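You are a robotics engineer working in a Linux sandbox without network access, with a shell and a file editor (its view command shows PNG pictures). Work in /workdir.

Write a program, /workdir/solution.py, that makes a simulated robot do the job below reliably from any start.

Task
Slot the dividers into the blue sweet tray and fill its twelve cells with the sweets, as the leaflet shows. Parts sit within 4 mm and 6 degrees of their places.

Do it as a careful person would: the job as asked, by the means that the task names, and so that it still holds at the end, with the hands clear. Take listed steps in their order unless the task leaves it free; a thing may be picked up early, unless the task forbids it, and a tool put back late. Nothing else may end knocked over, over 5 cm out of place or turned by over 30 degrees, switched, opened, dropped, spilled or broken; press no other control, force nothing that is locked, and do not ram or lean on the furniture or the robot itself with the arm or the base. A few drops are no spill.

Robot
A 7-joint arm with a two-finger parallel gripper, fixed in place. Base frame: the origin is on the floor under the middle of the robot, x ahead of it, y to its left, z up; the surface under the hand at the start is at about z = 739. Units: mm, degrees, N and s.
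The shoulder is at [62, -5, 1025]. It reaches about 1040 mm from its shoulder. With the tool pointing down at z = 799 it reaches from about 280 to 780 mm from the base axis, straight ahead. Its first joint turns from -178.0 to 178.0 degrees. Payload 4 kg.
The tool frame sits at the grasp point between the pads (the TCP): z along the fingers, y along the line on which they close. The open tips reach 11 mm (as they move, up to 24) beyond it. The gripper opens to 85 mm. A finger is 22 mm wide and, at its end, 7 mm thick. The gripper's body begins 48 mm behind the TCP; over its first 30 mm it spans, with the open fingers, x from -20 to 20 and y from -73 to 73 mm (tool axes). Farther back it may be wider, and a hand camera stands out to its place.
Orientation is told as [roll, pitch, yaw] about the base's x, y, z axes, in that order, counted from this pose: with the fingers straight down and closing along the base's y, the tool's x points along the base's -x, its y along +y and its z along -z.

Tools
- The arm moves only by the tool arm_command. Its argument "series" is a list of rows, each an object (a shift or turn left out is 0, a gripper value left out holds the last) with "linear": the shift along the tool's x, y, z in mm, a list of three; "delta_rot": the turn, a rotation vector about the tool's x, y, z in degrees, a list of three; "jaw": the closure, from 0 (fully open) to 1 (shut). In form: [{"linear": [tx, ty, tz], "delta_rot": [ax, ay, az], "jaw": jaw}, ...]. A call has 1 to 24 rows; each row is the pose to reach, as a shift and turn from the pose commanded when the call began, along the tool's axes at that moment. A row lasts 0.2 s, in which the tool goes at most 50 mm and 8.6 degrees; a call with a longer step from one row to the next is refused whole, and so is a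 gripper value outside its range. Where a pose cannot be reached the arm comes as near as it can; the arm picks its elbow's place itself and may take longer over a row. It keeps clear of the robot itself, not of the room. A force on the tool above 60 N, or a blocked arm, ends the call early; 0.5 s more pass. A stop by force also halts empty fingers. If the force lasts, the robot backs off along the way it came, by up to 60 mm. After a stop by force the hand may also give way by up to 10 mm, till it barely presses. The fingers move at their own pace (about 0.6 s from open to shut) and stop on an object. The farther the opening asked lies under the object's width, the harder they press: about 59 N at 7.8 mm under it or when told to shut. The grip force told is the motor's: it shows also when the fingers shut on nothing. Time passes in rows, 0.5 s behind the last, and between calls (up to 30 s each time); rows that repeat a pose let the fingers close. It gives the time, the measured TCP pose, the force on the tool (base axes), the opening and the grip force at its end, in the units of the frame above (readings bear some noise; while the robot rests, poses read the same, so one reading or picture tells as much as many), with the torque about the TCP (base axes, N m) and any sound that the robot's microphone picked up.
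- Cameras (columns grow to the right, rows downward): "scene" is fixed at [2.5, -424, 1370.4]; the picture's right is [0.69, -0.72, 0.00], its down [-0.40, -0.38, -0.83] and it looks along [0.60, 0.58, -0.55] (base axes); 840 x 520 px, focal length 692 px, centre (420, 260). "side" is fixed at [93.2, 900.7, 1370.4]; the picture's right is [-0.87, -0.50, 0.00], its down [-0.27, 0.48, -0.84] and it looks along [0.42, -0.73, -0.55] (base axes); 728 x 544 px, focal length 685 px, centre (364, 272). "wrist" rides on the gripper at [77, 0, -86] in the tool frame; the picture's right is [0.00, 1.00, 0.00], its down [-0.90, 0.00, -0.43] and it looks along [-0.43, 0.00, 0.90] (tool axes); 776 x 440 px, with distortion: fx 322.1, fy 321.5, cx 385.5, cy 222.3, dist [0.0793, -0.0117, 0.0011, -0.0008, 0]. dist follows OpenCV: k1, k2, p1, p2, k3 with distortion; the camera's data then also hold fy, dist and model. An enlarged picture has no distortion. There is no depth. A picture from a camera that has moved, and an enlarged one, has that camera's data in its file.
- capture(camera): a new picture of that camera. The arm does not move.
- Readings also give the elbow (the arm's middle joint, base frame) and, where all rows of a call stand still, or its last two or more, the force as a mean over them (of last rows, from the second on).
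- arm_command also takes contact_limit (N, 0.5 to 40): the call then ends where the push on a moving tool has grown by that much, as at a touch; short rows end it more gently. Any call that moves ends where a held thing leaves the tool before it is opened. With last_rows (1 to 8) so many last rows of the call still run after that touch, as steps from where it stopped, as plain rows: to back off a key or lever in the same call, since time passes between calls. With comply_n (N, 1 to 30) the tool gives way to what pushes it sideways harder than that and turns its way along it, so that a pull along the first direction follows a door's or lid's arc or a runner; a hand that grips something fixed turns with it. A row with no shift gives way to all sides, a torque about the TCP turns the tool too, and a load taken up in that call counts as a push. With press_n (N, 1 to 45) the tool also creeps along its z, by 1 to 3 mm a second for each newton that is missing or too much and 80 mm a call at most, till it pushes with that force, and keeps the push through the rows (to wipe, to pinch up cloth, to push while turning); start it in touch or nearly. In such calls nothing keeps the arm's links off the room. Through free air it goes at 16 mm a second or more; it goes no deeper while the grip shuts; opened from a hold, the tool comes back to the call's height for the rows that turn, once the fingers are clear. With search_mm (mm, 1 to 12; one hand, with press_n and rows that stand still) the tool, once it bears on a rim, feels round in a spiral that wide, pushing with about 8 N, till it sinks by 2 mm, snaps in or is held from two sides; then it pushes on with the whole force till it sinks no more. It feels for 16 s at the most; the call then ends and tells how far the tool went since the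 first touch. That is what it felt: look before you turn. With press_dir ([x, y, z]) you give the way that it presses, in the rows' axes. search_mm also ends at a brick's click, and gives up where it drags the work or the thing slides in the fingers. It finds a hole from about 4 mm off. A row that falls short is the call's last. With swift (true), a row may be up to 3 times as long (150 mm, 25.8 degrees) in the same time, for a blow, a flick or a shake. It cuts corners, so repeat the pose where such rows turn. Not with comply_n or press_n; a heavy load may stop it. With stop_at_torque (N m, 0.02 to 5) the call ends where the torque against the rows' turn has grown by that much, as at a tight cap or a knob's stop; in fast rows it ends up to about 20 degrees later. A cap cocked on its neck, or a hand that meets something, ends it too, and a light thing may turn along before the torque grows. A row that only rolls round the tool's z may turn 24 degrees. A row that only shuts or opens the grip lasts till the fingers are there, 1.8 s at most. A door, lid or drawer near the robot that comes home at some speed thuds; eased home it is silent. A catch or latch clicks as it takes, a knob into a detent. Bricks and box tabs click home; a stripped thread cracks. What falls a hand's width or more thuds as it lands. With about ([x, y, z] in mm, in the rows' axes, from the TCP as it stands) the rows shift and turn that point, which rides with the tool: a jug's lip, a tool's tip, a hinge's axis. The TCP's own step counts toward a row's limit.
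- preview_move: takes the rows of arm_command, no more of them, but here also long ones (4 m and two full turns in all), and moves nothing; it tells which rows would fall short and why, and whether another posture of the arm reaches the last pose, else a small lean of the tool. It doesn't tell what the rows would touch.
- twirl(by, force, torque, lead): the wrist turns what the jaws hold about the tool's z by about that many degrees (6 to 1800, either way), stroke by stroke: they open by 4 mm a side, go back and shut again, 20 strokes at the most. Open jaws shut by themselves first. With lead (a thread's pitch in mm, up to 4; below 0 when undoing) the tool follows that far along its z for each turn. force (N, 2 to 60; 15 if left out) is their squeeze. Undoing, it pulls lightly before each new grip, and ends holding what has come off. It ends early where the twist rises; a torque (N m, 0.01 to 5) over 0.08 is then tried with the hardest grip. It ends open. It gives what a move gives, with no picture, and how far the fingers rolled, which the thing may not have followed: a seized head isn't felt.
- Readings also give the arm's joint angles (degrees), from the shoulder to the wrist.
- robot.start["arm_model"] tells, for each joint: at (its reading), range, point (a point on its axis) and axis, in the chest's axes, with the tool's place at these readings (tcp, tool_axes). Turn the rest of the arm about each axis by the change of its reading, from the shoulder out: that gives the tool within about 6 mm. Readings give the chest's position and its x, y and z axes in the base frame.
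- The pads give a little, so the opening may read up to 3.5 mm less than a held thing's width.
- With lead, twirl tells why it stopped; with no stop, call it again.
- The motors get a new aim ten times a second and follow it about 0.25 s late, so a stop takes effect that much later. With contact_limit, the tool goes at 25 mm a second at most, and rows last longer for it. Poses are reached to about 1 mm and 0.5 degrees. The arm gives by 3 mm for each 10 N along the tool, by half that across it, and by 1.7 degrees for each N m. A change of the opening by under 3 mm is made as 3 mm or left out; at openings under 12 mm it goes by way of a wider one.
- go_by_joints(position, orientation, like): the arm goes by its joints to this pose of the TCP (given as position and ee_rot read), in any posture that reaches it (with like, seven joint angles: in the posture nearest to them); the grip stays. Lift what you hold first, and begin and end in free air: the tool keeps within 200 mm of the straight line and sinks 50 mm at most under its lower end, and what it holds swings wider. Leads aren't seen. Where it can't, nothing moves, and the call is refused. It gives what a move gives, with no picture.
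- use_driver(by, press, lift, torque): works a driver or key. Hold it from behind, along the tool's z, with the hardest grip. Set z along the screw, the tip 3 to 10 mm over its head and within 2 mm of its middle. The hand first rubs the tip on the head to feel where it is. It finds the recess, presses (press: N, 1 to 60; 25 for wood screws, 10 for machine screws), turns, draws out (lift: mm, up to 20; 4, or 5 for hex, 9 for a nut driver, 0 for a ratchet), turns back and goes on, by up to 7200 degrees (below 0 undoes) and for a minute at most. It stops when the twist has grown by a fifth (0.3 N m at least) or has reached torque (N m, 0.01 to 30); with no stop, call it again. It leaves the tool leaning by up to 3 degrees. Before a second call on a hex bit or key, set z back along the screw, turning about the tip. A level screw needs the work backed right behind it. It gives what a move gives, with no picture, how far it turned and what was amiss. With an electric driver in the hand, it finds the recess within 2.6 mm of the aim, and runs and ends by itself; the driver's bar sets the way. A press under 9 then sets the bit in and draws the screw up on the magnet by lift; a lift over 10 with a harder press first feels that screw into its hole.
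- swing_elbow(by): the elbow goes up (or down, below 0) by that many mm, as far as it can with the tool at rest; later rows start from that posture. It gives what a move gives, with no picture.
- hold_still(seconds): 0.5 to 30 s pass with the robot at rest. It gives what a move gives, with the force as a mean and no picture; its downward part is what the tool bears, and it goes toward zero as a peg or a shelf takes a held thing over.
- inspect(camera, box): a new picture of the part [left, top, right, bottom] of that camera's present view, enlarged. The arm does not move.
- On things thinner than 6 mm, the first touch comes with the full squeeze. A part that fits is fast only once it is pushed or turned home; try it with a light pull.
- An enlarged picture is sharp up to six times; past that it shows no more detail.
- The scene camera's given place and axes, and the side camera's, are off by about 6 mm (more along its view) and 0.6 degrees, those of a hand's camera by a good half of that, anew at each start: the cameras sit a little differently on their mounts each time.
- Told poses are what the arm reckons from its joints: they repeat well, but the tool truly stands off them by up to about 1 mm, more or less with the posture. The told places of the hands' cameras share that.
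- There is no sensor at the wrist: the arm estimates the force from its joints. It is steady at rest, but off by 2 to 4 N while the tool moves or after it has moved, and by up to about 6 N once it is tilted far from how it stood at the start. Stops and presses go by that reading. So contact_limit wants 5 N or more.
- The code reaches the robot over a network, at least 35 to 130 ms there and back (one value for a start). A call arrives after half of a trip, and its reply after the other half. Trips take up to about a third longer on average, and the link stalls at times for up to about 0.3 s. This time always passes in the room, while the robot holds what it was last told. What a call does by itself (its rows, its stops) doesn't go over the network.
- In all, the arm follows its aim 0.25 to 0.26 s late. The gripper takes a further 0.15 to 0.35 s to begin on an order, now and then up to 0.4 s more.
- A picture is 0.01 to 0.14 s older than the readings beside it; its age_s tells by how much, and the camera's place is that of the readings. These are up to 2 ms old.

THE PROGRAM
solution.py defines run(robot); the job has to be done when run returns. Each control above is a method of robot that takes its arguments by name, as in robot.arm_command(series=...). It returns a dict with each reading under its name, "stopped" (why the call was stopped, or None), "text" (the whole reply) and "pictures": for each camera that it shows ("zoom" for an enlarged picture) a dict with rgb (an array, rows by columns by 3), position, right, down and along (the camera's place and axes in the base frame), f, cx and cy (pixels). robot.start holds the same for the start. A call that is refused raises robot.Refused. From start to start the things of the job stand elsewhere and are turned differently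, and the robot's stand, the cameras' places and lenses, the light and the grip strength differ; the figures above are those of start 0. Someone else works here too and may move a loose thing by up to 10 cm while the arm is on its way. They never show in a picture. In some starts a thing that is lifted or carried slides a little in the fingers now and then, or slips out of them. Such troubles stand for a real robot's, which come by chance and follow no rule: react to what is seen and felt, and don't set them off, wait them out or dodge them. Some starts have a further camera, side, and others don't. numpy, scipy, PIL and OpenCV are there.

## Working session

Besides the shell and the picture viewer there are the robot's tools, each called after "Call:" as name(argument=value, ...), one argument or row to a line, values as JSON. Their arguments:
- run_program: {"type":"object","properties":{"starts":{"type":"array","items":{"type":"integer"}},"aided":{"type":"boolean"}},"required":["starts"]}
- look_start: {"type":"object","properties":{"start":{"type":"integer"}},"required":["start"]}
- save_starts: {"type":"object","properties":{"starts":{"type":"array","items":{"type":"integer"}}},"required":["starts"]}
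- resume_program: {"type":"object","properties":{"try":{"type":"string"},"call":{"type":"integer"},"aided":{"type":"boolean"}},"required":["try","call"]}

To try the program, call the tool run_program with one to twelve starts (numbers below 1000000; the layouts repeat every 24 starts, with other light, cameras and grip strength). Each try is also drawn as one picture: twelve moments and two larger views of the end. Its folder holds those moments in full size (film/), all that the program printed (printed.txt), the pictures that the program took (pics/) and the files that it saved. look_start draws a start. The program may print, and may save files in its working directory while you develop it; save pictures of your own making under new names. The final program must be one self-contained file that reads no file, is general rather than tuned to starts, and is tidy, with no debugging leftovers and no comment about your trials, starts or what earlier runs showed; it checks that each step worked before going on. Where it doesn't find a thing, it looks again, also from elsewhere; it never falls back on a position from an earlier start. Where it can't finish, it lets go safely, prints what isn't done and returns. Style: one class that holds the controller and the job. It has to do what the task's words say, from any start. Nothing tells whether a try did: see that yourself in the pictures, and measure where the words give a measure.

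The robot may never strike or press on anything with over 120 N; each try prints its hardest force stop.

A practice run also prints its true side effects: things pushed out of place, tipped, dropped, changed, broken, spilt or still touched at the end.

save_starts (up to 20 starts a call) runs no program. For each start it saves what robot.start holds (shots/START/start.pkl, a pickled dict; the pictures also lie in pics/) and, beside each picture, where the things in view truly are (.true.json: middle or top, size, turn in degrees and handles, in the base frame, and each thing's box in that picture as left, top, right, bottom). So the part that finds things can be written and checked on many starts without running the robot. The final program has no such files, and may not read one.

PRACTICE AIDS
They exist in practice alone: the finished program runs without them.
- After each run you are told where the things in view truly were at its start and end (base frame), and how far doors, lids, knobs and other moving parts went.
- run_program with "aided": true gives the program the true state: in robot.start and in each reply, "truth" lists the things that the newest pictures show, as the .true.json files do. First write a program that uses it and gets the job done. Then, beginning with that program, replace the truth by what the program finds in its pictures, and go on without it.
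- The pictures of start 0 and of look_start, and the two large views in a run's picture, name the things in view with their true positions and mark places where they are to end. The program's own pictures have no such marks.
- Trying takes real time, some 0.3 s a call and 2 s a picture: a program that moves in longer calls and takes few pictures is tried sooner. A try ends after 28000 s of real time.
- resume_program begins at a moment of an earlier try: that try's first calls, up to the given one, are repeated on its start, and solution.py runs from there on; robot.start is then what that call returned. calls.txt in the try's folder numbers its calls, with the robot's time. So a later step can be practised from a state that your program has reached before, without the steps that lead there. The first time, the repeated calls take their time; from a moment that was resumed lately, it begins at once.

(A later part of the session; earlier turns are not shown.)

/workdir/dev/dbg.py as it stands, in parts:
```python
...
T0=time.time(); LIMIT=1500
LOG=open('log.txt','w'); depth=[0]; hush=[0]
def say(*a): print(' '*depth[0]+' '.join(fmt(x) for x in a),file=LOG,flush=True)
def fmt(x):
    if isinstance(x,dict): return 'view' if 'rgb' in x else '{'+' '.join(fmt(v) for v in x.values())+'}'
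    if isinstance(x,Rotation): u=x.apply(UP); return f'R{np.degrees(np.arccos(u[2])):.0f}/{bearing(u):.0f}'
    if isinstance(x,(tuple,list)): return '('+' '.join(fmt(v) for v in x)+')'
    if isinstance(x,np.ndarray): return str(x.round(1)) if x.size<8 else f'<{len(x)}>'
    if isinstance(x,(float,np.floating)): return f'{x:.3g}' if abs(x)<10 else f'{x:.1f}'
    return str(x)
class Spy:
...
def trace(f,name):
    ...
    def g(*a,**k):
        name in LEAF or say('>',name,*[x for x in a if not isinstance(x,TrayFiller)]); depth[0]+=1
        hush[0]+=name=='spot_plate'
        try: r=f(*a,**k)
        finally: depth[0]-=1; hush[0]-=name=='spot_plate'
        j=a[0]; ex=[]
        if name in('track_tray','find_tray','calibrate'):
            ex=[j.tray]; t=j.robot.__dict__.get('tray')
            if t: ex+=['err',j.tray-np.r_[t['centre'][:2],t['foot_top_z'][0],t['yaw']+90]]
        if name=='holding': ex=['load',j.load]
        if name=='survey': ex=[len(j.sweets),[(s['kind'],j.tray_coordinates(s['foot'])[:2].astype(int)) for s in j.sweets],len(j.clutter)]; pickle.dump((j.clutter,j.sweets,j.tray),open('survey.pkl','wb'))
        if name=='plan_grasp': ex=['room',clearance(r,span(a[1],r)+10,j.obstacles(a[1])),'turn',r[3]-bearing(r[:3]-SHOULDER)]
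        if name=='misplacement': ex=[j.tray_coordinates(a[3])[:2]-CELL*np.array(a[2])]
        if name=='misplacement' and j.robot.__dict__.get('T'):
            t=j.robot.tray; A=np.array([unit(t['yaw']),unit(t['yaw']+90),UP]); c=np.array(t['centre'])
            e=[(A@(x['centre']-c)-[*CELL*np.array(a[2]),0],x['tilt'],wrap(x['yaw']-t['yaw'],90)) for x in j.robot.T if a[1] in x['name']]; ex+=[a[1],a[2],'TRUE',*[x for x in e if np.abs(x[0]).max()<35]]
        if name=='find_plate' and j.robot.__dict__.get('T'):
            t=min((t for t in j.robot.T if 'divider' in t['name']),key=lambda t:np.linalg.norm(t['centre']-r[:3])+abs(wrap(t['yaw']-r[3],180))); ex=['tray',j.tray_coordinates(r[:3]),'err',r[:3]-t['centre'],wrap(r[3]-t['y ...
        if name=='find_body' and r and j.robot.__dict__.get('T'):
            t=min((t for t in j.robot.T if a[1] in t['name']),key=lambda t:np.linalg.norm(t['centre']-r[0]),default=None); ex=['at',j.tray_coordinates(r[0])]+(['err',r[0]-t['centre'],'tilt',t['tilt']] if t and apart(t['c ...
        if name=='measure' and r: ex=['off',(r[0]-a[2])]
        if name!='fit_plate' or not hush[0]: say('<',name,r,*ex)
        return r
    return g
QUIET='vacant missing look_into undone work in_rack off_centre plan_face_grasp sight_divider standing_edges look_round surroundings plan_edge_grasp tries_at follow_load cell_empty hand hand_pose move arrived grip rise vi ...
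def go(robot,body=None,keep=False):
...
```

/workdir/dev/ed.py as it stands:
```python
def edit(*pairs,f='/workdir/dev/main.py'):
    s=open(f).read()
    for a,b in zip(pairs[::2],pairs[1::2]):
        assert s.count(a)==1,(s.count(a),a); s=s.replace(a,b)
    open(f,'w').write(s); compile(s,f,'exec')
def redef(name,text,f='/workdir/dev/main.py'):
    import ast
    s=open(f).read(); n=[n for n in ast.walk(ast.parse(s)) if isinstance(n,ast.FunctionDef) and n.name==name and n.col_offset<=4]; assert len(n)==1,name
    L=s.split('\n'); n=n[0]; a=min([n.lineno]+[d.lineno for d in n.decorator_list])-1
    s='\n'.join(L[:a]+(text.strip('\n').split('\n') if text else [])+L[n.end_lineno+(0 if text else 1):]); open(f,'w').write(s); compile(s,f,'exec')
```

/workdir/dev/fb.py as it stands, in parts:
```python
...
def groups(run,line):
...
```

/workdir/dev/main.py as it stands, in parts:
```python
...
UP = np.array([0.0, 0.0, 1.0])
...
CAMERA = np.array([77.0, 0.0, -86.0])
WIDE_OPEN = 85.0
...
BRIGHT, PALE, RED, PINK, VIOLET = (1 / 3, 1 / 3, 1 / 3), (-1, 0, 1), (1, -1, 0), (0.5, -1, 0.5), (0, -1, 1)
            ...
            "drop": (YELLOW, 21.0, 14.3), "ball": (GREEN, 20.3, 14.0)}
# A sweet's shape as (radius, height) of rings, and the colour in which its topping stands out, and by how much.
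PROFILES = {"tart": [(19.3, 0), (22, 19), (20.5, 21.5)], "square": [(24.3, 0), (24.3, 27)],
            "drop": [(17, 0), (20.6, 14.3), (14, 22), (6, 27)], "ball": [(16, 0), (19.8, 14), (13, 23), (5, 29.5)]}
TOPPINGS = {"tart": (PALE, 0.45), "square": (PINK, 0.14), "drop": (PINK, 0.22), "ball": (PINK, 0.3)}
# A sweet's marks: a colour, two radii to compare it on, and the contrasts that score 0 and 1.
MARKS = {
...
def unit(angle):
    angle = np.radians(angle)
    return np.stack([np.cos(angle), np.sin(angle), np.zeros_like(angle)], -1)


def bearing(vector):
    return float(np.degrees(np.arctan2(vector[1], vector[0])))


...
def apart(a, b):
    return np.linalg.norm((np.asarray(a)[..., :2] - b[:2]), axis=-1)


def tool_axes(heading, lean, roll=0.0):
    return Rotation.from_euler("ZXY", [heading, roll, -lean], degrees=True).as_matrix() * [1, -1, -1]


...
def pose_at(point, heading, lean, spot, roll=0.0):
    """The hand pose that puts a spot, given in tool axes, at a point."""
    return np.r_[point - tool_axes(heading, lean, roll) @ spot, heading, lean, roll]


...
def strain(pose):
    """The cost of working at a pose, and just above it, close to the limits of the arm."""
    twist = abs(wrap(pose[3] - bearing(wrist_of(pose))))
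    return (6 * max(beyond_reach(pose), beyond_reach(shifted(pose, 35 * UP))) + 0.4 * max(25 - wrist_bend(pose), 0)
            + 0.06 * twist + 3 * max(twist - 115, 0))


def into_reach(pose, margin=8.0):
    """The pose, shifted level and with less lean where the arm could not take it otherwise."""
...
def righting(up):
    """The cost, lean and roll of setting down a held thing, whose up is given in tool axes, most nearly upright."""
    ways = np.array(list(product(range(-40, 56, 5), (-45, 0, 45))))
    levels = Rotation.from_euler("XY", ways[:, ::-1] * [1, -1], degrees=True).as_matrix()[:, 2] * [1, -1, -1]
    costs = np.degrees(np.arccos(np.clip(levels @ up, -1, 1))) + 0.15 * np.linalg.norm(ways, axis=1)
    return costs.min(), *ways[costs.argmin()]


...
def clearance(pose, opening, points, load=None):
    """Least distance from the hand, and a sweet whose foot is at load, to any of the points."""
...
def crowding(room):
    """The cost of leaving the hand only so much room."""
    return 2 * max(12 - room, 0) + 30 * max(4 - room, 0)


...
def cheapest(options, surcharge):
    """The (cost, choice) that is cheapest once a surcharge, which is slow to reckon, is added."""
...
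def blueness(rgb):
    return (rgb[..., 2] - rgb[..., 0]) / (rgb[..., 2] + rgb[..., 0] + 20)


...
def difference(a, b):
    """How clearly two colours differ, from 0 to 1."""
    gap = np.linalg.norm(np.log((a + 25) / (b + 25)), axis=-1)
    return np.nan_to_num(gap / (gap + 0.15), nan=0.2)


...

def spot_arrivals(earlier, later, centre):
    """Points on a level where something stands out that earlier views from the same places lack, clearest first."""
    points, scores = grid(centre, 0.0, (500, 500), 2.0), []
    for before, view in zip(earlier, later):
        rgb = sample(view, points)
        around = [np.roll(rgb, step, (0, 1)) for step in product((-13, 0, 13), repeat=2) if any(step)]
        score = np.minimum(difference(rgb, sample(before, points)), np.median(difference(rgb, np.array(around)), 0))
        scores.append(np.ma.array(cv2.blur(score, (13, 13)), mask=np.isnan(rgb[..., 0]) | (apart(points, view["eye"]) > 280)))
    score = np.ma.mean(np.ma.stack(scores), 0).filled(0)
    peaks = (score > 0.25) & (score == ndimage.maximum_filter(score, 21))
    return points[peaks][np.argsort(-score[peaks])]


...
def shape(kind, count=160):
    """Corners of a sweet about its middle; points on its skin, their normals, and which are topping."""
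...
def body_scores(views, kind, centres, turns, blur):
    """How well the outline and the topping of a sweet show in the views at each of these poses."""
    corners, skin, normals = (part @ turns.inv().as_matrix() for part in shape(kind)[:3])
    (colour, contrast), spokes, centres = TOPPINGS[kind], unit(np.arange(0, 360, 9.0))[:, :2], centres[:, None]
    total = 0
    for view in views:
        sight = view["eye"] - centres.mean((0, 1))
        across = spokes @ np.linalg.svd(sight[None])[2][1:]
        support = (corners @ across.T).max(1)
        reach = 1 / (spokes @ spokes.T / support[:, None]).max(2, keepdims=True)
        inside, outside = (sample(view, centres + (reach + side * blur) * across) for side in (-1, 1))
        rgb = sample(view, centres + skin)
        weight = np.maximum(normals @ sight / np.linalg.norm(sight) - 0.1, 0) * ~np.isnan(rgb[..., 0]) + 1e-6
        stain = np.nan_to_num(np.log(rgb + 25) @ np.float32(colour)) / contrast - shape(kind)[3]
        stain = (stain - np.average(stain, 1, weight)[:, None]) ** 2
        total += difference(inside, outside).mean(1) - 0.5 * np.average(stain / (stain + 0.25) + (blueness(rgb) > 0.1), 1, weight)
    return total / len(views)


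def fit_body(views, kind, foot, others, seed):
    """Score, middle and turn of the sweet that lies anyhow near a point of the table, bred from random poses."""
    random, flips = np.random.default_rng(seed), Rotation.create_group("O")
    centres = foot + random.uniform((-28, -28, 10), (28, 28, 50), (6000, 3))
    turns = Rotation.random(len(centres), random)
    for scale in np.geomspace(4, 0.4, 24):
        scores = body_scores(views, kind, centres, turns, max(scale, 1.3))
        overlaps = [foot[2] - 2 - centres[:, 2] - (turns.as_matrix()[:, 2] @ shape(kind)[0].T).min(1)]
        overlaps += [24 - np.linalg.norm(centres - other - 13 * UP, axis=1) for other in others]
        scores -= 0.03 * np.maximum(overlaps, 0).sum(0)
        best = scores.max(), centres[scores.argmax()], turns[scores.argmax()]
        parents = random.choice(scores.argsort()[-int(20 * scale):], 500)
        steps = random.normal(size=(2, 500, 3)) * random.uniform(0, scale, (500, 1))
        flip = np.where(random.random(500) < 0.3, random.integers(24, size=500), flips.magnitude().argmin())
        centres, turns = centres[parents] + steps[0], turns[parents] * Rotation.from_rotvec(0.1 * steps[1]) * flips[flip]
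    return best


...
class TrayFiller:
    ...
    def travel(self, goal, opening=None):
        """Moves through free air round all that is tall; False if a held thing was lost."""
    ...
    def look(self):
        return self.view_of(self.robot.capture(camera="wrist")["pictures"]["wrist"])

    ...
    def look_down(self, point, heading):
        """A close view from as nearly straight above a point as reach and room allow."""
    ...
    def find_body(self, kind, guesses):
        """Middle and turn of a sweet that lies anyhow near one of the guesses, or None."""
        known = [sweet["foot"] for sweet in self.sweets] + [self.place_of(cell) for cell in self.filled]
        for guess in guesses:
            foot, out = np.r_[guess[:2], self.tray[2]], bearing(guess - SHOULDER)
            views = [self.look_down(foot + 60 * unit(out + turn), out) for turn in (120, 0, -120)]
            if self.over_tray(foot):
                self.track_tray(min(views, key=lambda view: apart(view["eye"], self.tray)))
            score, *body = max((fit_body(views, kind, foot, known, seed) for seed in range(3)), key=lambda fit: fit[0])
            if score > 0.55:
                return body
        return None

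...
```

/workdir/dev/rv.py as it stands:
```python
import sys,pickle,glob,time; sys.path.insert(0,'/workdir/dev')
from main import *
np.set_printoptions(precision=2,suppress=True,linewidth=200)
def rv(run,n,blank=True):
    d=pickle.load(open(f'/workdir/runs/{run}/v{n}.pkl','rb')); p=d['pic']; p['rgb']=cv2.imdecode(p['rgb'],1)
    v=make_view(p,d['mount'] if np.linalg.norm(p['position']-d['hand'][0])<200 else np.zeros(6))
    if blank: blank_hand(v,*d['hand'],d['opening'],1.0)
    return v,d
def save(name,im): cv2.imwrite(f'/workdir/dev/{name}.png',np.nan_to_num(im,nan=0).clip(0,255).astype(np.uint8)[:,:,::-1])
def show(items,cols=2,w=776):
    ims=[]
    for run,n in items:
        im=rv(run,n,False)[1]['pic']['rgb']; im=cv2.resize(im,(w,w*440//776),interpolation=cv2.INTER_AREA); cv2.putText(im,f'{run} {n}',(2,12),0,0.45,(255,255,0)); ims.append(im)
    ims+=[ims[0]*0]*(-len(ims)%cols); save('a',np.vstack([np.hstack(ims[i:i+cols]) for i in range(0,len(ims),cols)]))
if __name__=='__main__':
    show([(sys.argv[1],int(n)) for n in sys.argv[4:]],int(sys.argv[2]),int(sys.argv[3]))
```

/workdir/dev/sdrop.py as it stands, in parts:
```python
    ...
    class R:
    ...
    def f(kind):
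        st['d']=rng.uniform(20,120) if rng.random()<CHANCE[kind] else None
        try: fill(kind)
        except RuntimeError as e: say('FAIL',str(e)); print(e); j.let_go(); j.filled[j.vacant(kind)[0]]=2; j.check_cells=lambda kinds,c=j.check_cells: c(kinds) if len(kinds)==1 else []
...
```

```bash
cd /workdir/dev; python - <<'E'
from ed import *
edit('''# A sweet's shape as (radius, height) of rings, and the colour in which its topping stands out, and by how much.''','''# A sweet's shape as (radius, height) of rings.''',
'''TOPPINGS = {"tart": (PALE, 0.45), "square": (PINK, 0.14), "drop": (PINK, 0.22), "ball": (PINK, 0.3)}
''','''# How bright, pale and pink its case and its topping are, at least and at most.
SHADES = {"tart": [[(4.5, -1.3, -0.35), (5.6, -0.4, 0.0)], [(5.0, -0.4, -0.15), (5.7, 0.1, 0.05)]],
          "square": [[(4.8, -0.45, -0.1), (5.7, 0.1, 0.06)], [(4.8, -0.7, 0.08), (5.7, 0.05, 0.5)]],
          "drop": [[(4.2, -1.9, -0.8), (5.4, -0.7, -0.15)], [(4.0, -1.2, -0.08), (5.1, -0.3, 0.25)]],
          "ball": [[(3.5, -0.45, -1.0), (5.0, 0.7, -0.25)], [(4.8, -0.55, -0.16), (5.7, 0.0, 0.05)]]}
''',
'''def spot_arrivals(earlier, later, centre):
    """Points on a level where something stands out that earlier views from the same places lack, clearest first."""''','''def off_colour(kind, rgb):
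    """How unlike a sweet's case, and its topping, these colours are, from 0 to 1."""
    shade = np.log(rgb + 25) @ np.float32([BRIGHT, PALE, PINK]).T
    return [np.nan_to_num(np.minimum(np.abs(shade - np.clip(shade, *limits)) @ (3, 5, 10), 1)) for limits in SHADES[kind]]


def spot_arrivals(earlier, later, kind, centre):
    """Points where a sweet may lie that earlier views from the same places lack; the clear and near ones first."""''',
'''        scores.append(np.ma.array(cv2.blur(score, (13, 13)), mask=np.isnan(rgb[..., 0]) | (apart(points, view["eye"]) > 280)))
    score = np.ma.mean(np.ma.stack(scores), 0).filled(0)
    peaks = (score > 0.25) & (score == ndimage.maximum_filter(score, 21))
    return points[peaks][np.argsort(-score[peaks])]
''','''        score = cv2.blur(score * (1 - np.minimum(*off_colour(kind, rgb))), (15, 15))
        scores.append(np.ma.array(score, mask=np.isnan(rgb[..., 0]) | (apart(points, view["eye"]) > 300)))
    score = np.ma.mean(np.ma.stack(scores), 0).filled(0)
    peaks = (score > 0.2) & (score == ndimage.maximum_filter(score, 21))
    return points[peaks][np.argsort(apart(points[peaks], centre) / 3000 - score[peaks])]
''',
'''    (colour, contrast), spokes, centres = TOPPINGS[kind], unit(np.arange(0, 360, 9.0))[:, :2], centres[:, None]
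''','''    spokes, centres = unit(np.arange(0, 360, 9.0))[:, :2], centres[:, None]
''',
'''        stain = np.nan_to_num(np.log(rgb + 25) @ np.float32(colour)) / contrast - shape(kind)[3]
        stain = (stain - np.average(stain, 1, weight)[:, None]) ** 2
        total += difference(inside, outside).mean(1) - 0.5 * np.average(stain / (stain + 0.25) + (blueness(rgb) > 0.1), 1, weight)
''','''        case, topping = off_colour(kind, rgb)
        total += difference(inside, outside).mean(1) - 0.7 * np.average(np.where(shape(kind)[3], topping, case), 1, weight)
''','the outline and the topping of a sweet','the outline and the colours of a sweet',
'''        scores = body_scores(views, kind, centres, turns, max(scale, 1.3))
        overlaps = [foot[2] - 2 - centres[:, 2] - (turns.as_matrix()[:, 2] @ shape(kind)[0].T).min(1)]
        overlaps += [24 - np.linalg.norm(centres - other - 13 * UP, axis=1) for other in others]
        scores -= 0.03 * np.maximum(overlaps, 0).sum(0)
''','''        scores = body_scores(views, kind, centres, turns, max(scale, 1.3)) - oddness(kind, centres, turns, foot[2], others)
''',
'''def fit_body(''','''def oddness(kind, centres, turns, table, others):
    """A penalty for poses in which a sweet is inside the table or other sweets, floats, or stands on an edge."""
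    corners = shape(kind)[0] @ turns.inv().as_matrix()
    gap, weight = centres[:, 2] + corners[..., 2].min(1) - table, np.exp(-corners[..., 2:] / 2)
    support = (corners * weight).sum(1) / weight.sum(1)
    overlaps = [-1 - gap] + [24 - np.linalg.norm(centres - foot - 13 * UP, axis=1) for foot in others]
    return 0.03 * np.maximum(overlaps, 0).sum(0) + 0.005 * np.clip(gap, 0, 8) + 0.003 * apart(support, UP)


def fit_body(''',
'''    ways = np.array(list(product(range(-40, 56, 5), (-45, 0, 45))))
''','''    ways = np.array([(lean, 0) for lean in range(-40, 56, 5)] + list(product((-15, 0, 15), (-45, 45))))
''')
redef('look_down','''    def look_down(self, point, heading, aside=0 * UP):
        """A close view of a point, from as nearly straight above it, or a spot aside, as reach and room allow."""
        options = []
        for turn, lean, back in product((0, -30, 30, -60, 60), (5, 15, 25, 35, 45), (0, 35, 70)):
            pose = into_reach(pose_at(point + aside + 205 * UP - back * unit(self.tray[3]), heading + turn, lean, CAMERA))
            eye = pose[:3] + tool_axes(*pose[3:]) @ CAMERA
            askew = abs(pose[4] - 22 - 0.28 * (point - eye) @ unit(pose[3]))
            options.append((apart(eye, point + aside) + 0.2 * (abs(turn) + askew) + 5 * max(askew - 19, 0) + strain(pose), pose))
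        self.travel(cheapest(options, lambda pose: 3 * crowding(clearance(pose, WIDE_OPEN, self.clutter) - 10))[1], WIDE_OPEN)
        return self.look()
''')
edit('self.look_down(foot + 60 * unit(out + turn), out)','self.look_down(foot, out, 60 * unit(out + turn))')
edit("return f'R{np.degrees(np.arccos(u[2])):.0f}/{bearing(u):.0f}'","return f'R{np.degrees(np.arccos(u[2])):.0f}/{bearing(u):.0f}'+(' '+' '.join(f'{q:.2f}' for q in x.as_rotvec()) if FULL[0] else '')","LOG=open(","FULL=[0]\nLOG=open(","        if name!='fit_plate' or","        FULL[0]=name=='fit_body'\n        if name!='fit_plate' or",f='dbg.py')
E
cat > t_fb.py <<'E'
from fb import *
from multiprocessing import Pool
def one(a):
    st,line=a.split(':'); run=f'{sys.argv[1]}_start{st}'; kind,G=groups(run,int(line)); caps,F=max(G,key=lambda g:max(g[1])[0]) if max(G[-1][1])[0]>0.55 else G[0]; f=max(F)
    V=[rv(run,n)[0] for n in caps]; z=rv(run,caps[0])[1]['tray'][2]
    S=[fit_body(V,kind,np.r_[f[1]+9,f[2]-9,z],[],q) for q in range(3)]; s,m,R=max(S,key=lambda f:f[0])
    return f"{a} {kind[:2]} {[round(float(x[0]),2) for x in S]} R{np.degrees(np.arccos(R.apply(UP)[2])):.0f} z{m[2]-z:.0f}"
print(' | '.join(Pool(2).map(one,sys.argv[2:])))
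E
export OMP_NUM_THREADS=1; echo TRUE; python t_fb.py 035 220:1401 221:459 222:368 222:414 224:406 224:1697 225:686 225:1812 225:2871 225:371 220:835 220:409 223:2210 224:359; echo FALSE;  python t_fb.py 035 221:1191 221:1881 221:1991 221:2410 222:460 222:2798 223:728 223:1421 223:2074 225:2379; cd ..; dev/L 035 224 520 544 120 | sed 's/ j \[[^]]*\]//' | grep -v "arm 1 "
```

```text
TRUE
220:1401 dr [0.78, 0.78, 0.78] R148 z16 | 221:459 ta [0.56, 0.56, 0.56] R1 z11 | 222:368 ta [0.59, 0.62, 0.59] R179 z11 | 222:414 ta [0.6, 0.64, 0.59] R180 z12 | 224:406 ta [0.63, 0.62, 0.63] R0 z10 | 224:1697 sq [0.77, 0.77, 0.77] R0 z14 | 225:686 ta [0.81, 0.81, 0.82] R155 z17 | 225:1812 dr [0.75, 0.75, 0.75] R67 z22 | 225:2871 ba [0.78, 0.78, 0.79] R20 z43 | 225:371 ta [0.83, 0.83, 0.83] R83 z26 | 220:835 sq [0.75, 0.75, 0.75] R93 z23 | 220:409 ta [0.67, 0.67, 0.67] R180 z14 | 223:2210 ba [0.76, 0.76, 0.76] R0 z46 | 224:359 ta [0.68, 0.68, 0.68] R91 z22
FALSE
221:1191 sq [0.54, 0.55, 0.55] R180 z13 | 221:1881 dr [0.12, 0.15, 0.15] R52 z23 | 221:1991 dr [0.23, 0.23, 0.25] R1 z13 | 221:2410 dr [0.16, 0.16, 0.16] R33 z25 | 222:460 ta [0.41, 0.39, 0.42] R114 z23 | 222:2798 sq [0.3, 0.3, 0.3] R119 z28 | 223:728 ta [0.44, 0.41, 0.43] R105 z24 | 223:1421 sq [0.42, 0.4, 0.43] R152 z21 | 223:2074 dr [0.39, 0.38, 0.38] R22 z19 | 225:2379 ba [0.14, 0.15, 0.15] R0 z24
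 < survey None 11 ((ball [-186 -88]) (ball [174 84]) (drop [-125 -274]) (tart [-64 -202]) (drop [217 -183]) (tart [197 -
 < take_stock None
 > choose_sweet tart (1.5 1)
 #273 arm 18 [565.8 -142. 850.5] F [-2. -1.5 3.1] op 85.2 0.1 
 #274 cap
 < measure ([616.4 -156.8 748.7] 0) off [0.1 -1. 0.]
 < choose_sweet {tart [616.4 -156.8 748.7] 0}
 > take_sweet {tart [616.4 -156.8 748.7] 0} (1.5 1)
 < plan_grasp [611.9 -155.6 782.8 -15. 15. 0.] room 9.37 turn 0.739
 #275 arm 6 [611.8 -155.5 812.6] F [-1. -0.2 3.3] op 54.0 0 
 #276 arm 7 [611.4 -155.9 782.6] F [0.3 -0.8 2.7] op 54.0 0 
 #277 cap
 < measure ([616.3 -156.6 748.7] 0) off [-0.1 0.1 0.]
 #283 hol 0 [611.9 -156. 783.] F [0.6 0.3 0.4] op 40.4 0 
 < pinch None
 #284 arm 6 [611.7 -155.5 824.7] F [0.9 -0.7 0.6] op 40.8 0.1 
 #285 cap
 < measure None
 < holding False load None
 < take_sweet False
```

```bash
cd /workdir; wc -l dev/main.py; grep -n "^def \|^class \|    def " dev/main.py
```

```text
1702 dev/main.py
88:def unit(angle):
93:def bearing(vector):
97:def wrap(angle, period=360.0):
101:def apart(a, b):
105:def tool_axes(heading, lean, roll=0.0):
109:def pose_of(position, axes):
115:def pose_at(point, heading, lean, spot, roll=0.0):
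120:def pose_along(point, direction, spot, tilt=0.0):
127:def shifted(pose, shift):
131:def wrist_of(pose):
135:def wrist_bend(pose):
144:def beyond_reach(pose):
149:def strain(pose):
156:def into_reach(pose, margin=8.0):
169:def tip_reach(opening):
173:def edge_in_hand(lean):
178:def foot_in_hand(kind, lean):
187:def righting(up):
195:def span(sweet, pose):
200:def clearance(pose, opening, points, load=None):
219:def crowding(room):
224:def pinching(room):
229:def cheapest(options, surcharge):
238:def steps(route, stride):
240:    def divided(route, stride, turn):
249:def grid(centre, heading, half, step):
255:def row(centre, direction, length):
259:def frame(centre, heading, half):
266:def project(view, points):
276:def sample(view, points):
283:def make_view(picture, mount=np.zeros(6)):
293:def blank_hand(view, position, axes, opening, margin):
308:def relief(views, table, heading):
314:    def detail(view):
318:    def power(a, b):
339:def blueness(rgb):
343:def spot_tray(view, table):
363:def rim_rays(view, tray, reach):
386:def rim_misfit(eye, rays, sides, tray):
394:def fit_tray(view, guess, reach, free_height=False):
407:def solve_mount(views, fits):
409:    def misfit(x):
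423:def spot_rack(view, centre, heading, slots):
441:def fit_edge(view, centre, direction, length):
464:def open_sides(view, centre, across):
470:def fit_divider(view, centre, direction, length):
489:def difference(a, b):
495:def edge_strength(view, points, across):
500:def spot_edges(views, centre, length):
524:def plate_axes(plates):
529:def plate_outline(plate, length):
534:def plate_scores(views, plates, length):
554:def fit_plate(views, plate, length):
567:def unaccounted(plates, tops):
574:def spot_plate(views, centre, length, tops):
595:def spot_sweets(view, centre, half, kinds=MARKS, hidden=2, step=1.25):
602:    def ring(channel, radius):
622:def fit_round(view, centre, kind):
641:def tint(rgb):
646:def fit_square(view, centre, turn=None):
651:    def edges(turn, reach):
678:def measure(view, kind, foot, turn=None):
688:def locate(view, kind, foot, on_table=True):
695:def off_colour(kind, rgb):
701:def spot_arrivals(earlier, later, kind, centre):
716:def shape(kind, count=160):
728:def body_scores(views, kind, centres, turns, blur):
746:def oddness(kind, centres, turns, table, others):
755:def fit_body(views, kind, foot, others, seed):
772:class TrayFiller:
773:    def __init__(self, robot):
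795:    def hand(self):
800:    def move(self, *route, opening=None, stride=36.0, touch=None):
820:    def arrived(self, pose):
830:    def grip(self, opening):
838:    def rise(self, height, **options):
844:    def take_posture(self, out):
857:    def travel(self, goal, opening=None):
865:        def room(poses):
886:    def view_of(self, picture):
891:    def look(self):
894:    def look_from(self, eye, heading, lean=25.0):
901:    def look_down(self, point, heading, aside=0 * UP):
912:    def in_tray(self, right, ahead, up):
915:    def tray_coordinates(self, points):
918:    def find_tray(self):
920:        def guesses():
944:    def calibrate(self):
957:    def track_tray(self, view):
968:    def sight_divider(self, slot):
974:    def track_rack(self, slot):
982:    def in_rack(self, slot):
985:    def find_rack(self):
995:    def back_in_rack(self, slot):
1004:    def take_divider(self, lean):
1016:    def pinch_divider(self, opening, load):
1021:    def insert_divider(self, length, place, turn, lean, sweep):
1023:        def pose(shift, height, dip=0.0):
1047:    def press_home(self, top, heading, lean):
1056:    def divider_seated(self, view, length, place):
1062:    def let_go_of_divider(self):
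1068:    def slot_divider(self, length, place):
1091:    def standing_edges(self):
1097:    def look_round(self, point, heading, height):
1104:    def find_plate(self, length, guess):
1106:        def guesses():
1121:    def surroundings(self, outline):
1123:        def on_rack(shift, half, height):
1140:    def off_centre(self, shift):
1145:    def plan_face_grasp(self, plate, length, points):
1162:    def plan_edge_grasp(self, plate, length, points):
1173:    def plan_push(self, plate, length, things, floors):
1189:    def take_by_faces(self, plate, pose, opening):
1199:    def regrip(self, lean):
1211:    def take_by_edges(self, plate, pose, opening):
1219:    def lay_on_tray(self, aside, lean, roll):
1228:    def push(self, first, last):
1233:    def retrieve_divider(self, length, lean):
1264:    def survey(self):
1285:    def map_clutter(self, cloud):
1298:    def vacant(self, kind):
1301:    def missing(self, kind):
1304:    def note_sweet(self, kind, foot):
1308:    def over_tray(self, points, margin=0.0):
1311:    def obstacles(self, sweet):
1320:    def place_of(self, cell, height=TRAY_FLOOR):
1323:    def cell_pose(self, cell, turn, lean, foot):
1330:    def plan_placing(self, kind, cell, lean, heading=None):
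1339:    def plan_grasp(self, sweet, cell):
1356:    def tries_at(self, foot):
1359:    def choose_sweet(self, kind, cell):
1361:        def cost(sweet):
1378:    def take_sweet(self, sweet, cell):
1391:    def pinch(self, least):
1399:    def follow_load(self, view):
1410:    def holding(self, view=None):
1421:    def set_down(self, sweet, lean, roll=0.0):
1436:    def release(self, opening, draw_back=0.0):
1443:    def carry_to(self, kind, cell, lean):
1451:    def put_sweet(self, kind, cell):
1477:    def nudge(self, kind, top, shift, twist=0.0):
1481:        def pose(point, turned, lean):
1494:    def cell_empty(self, view, cell):
1502:    def look_into(self, cell, heading):
1506:    def misplacement(self, kind, cell, foot, turn):
1510:    def settle(self, kind, cell):
1524:    def check_cells(self, kinds):
1535:    def fill(self, kind):
1558:    def take_stock(self, kind):
1570:    def find_body(self, kind, guesses):
1583:    def plan_body_grasp(self, kind, centre, turn, points):
1585:        def tightness(grasp):
1606:    def retrieve_sweet(self, kind, guesses):
1632:    def adopt(self, kind, foot, turn):
1644:    def stand_up(self, kind, centre, turn):
1658:    def let_go(self):
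1669:    def undone(self):
1675:    def work(self):
1690:    def run(self):
1701:def run(robot):
```

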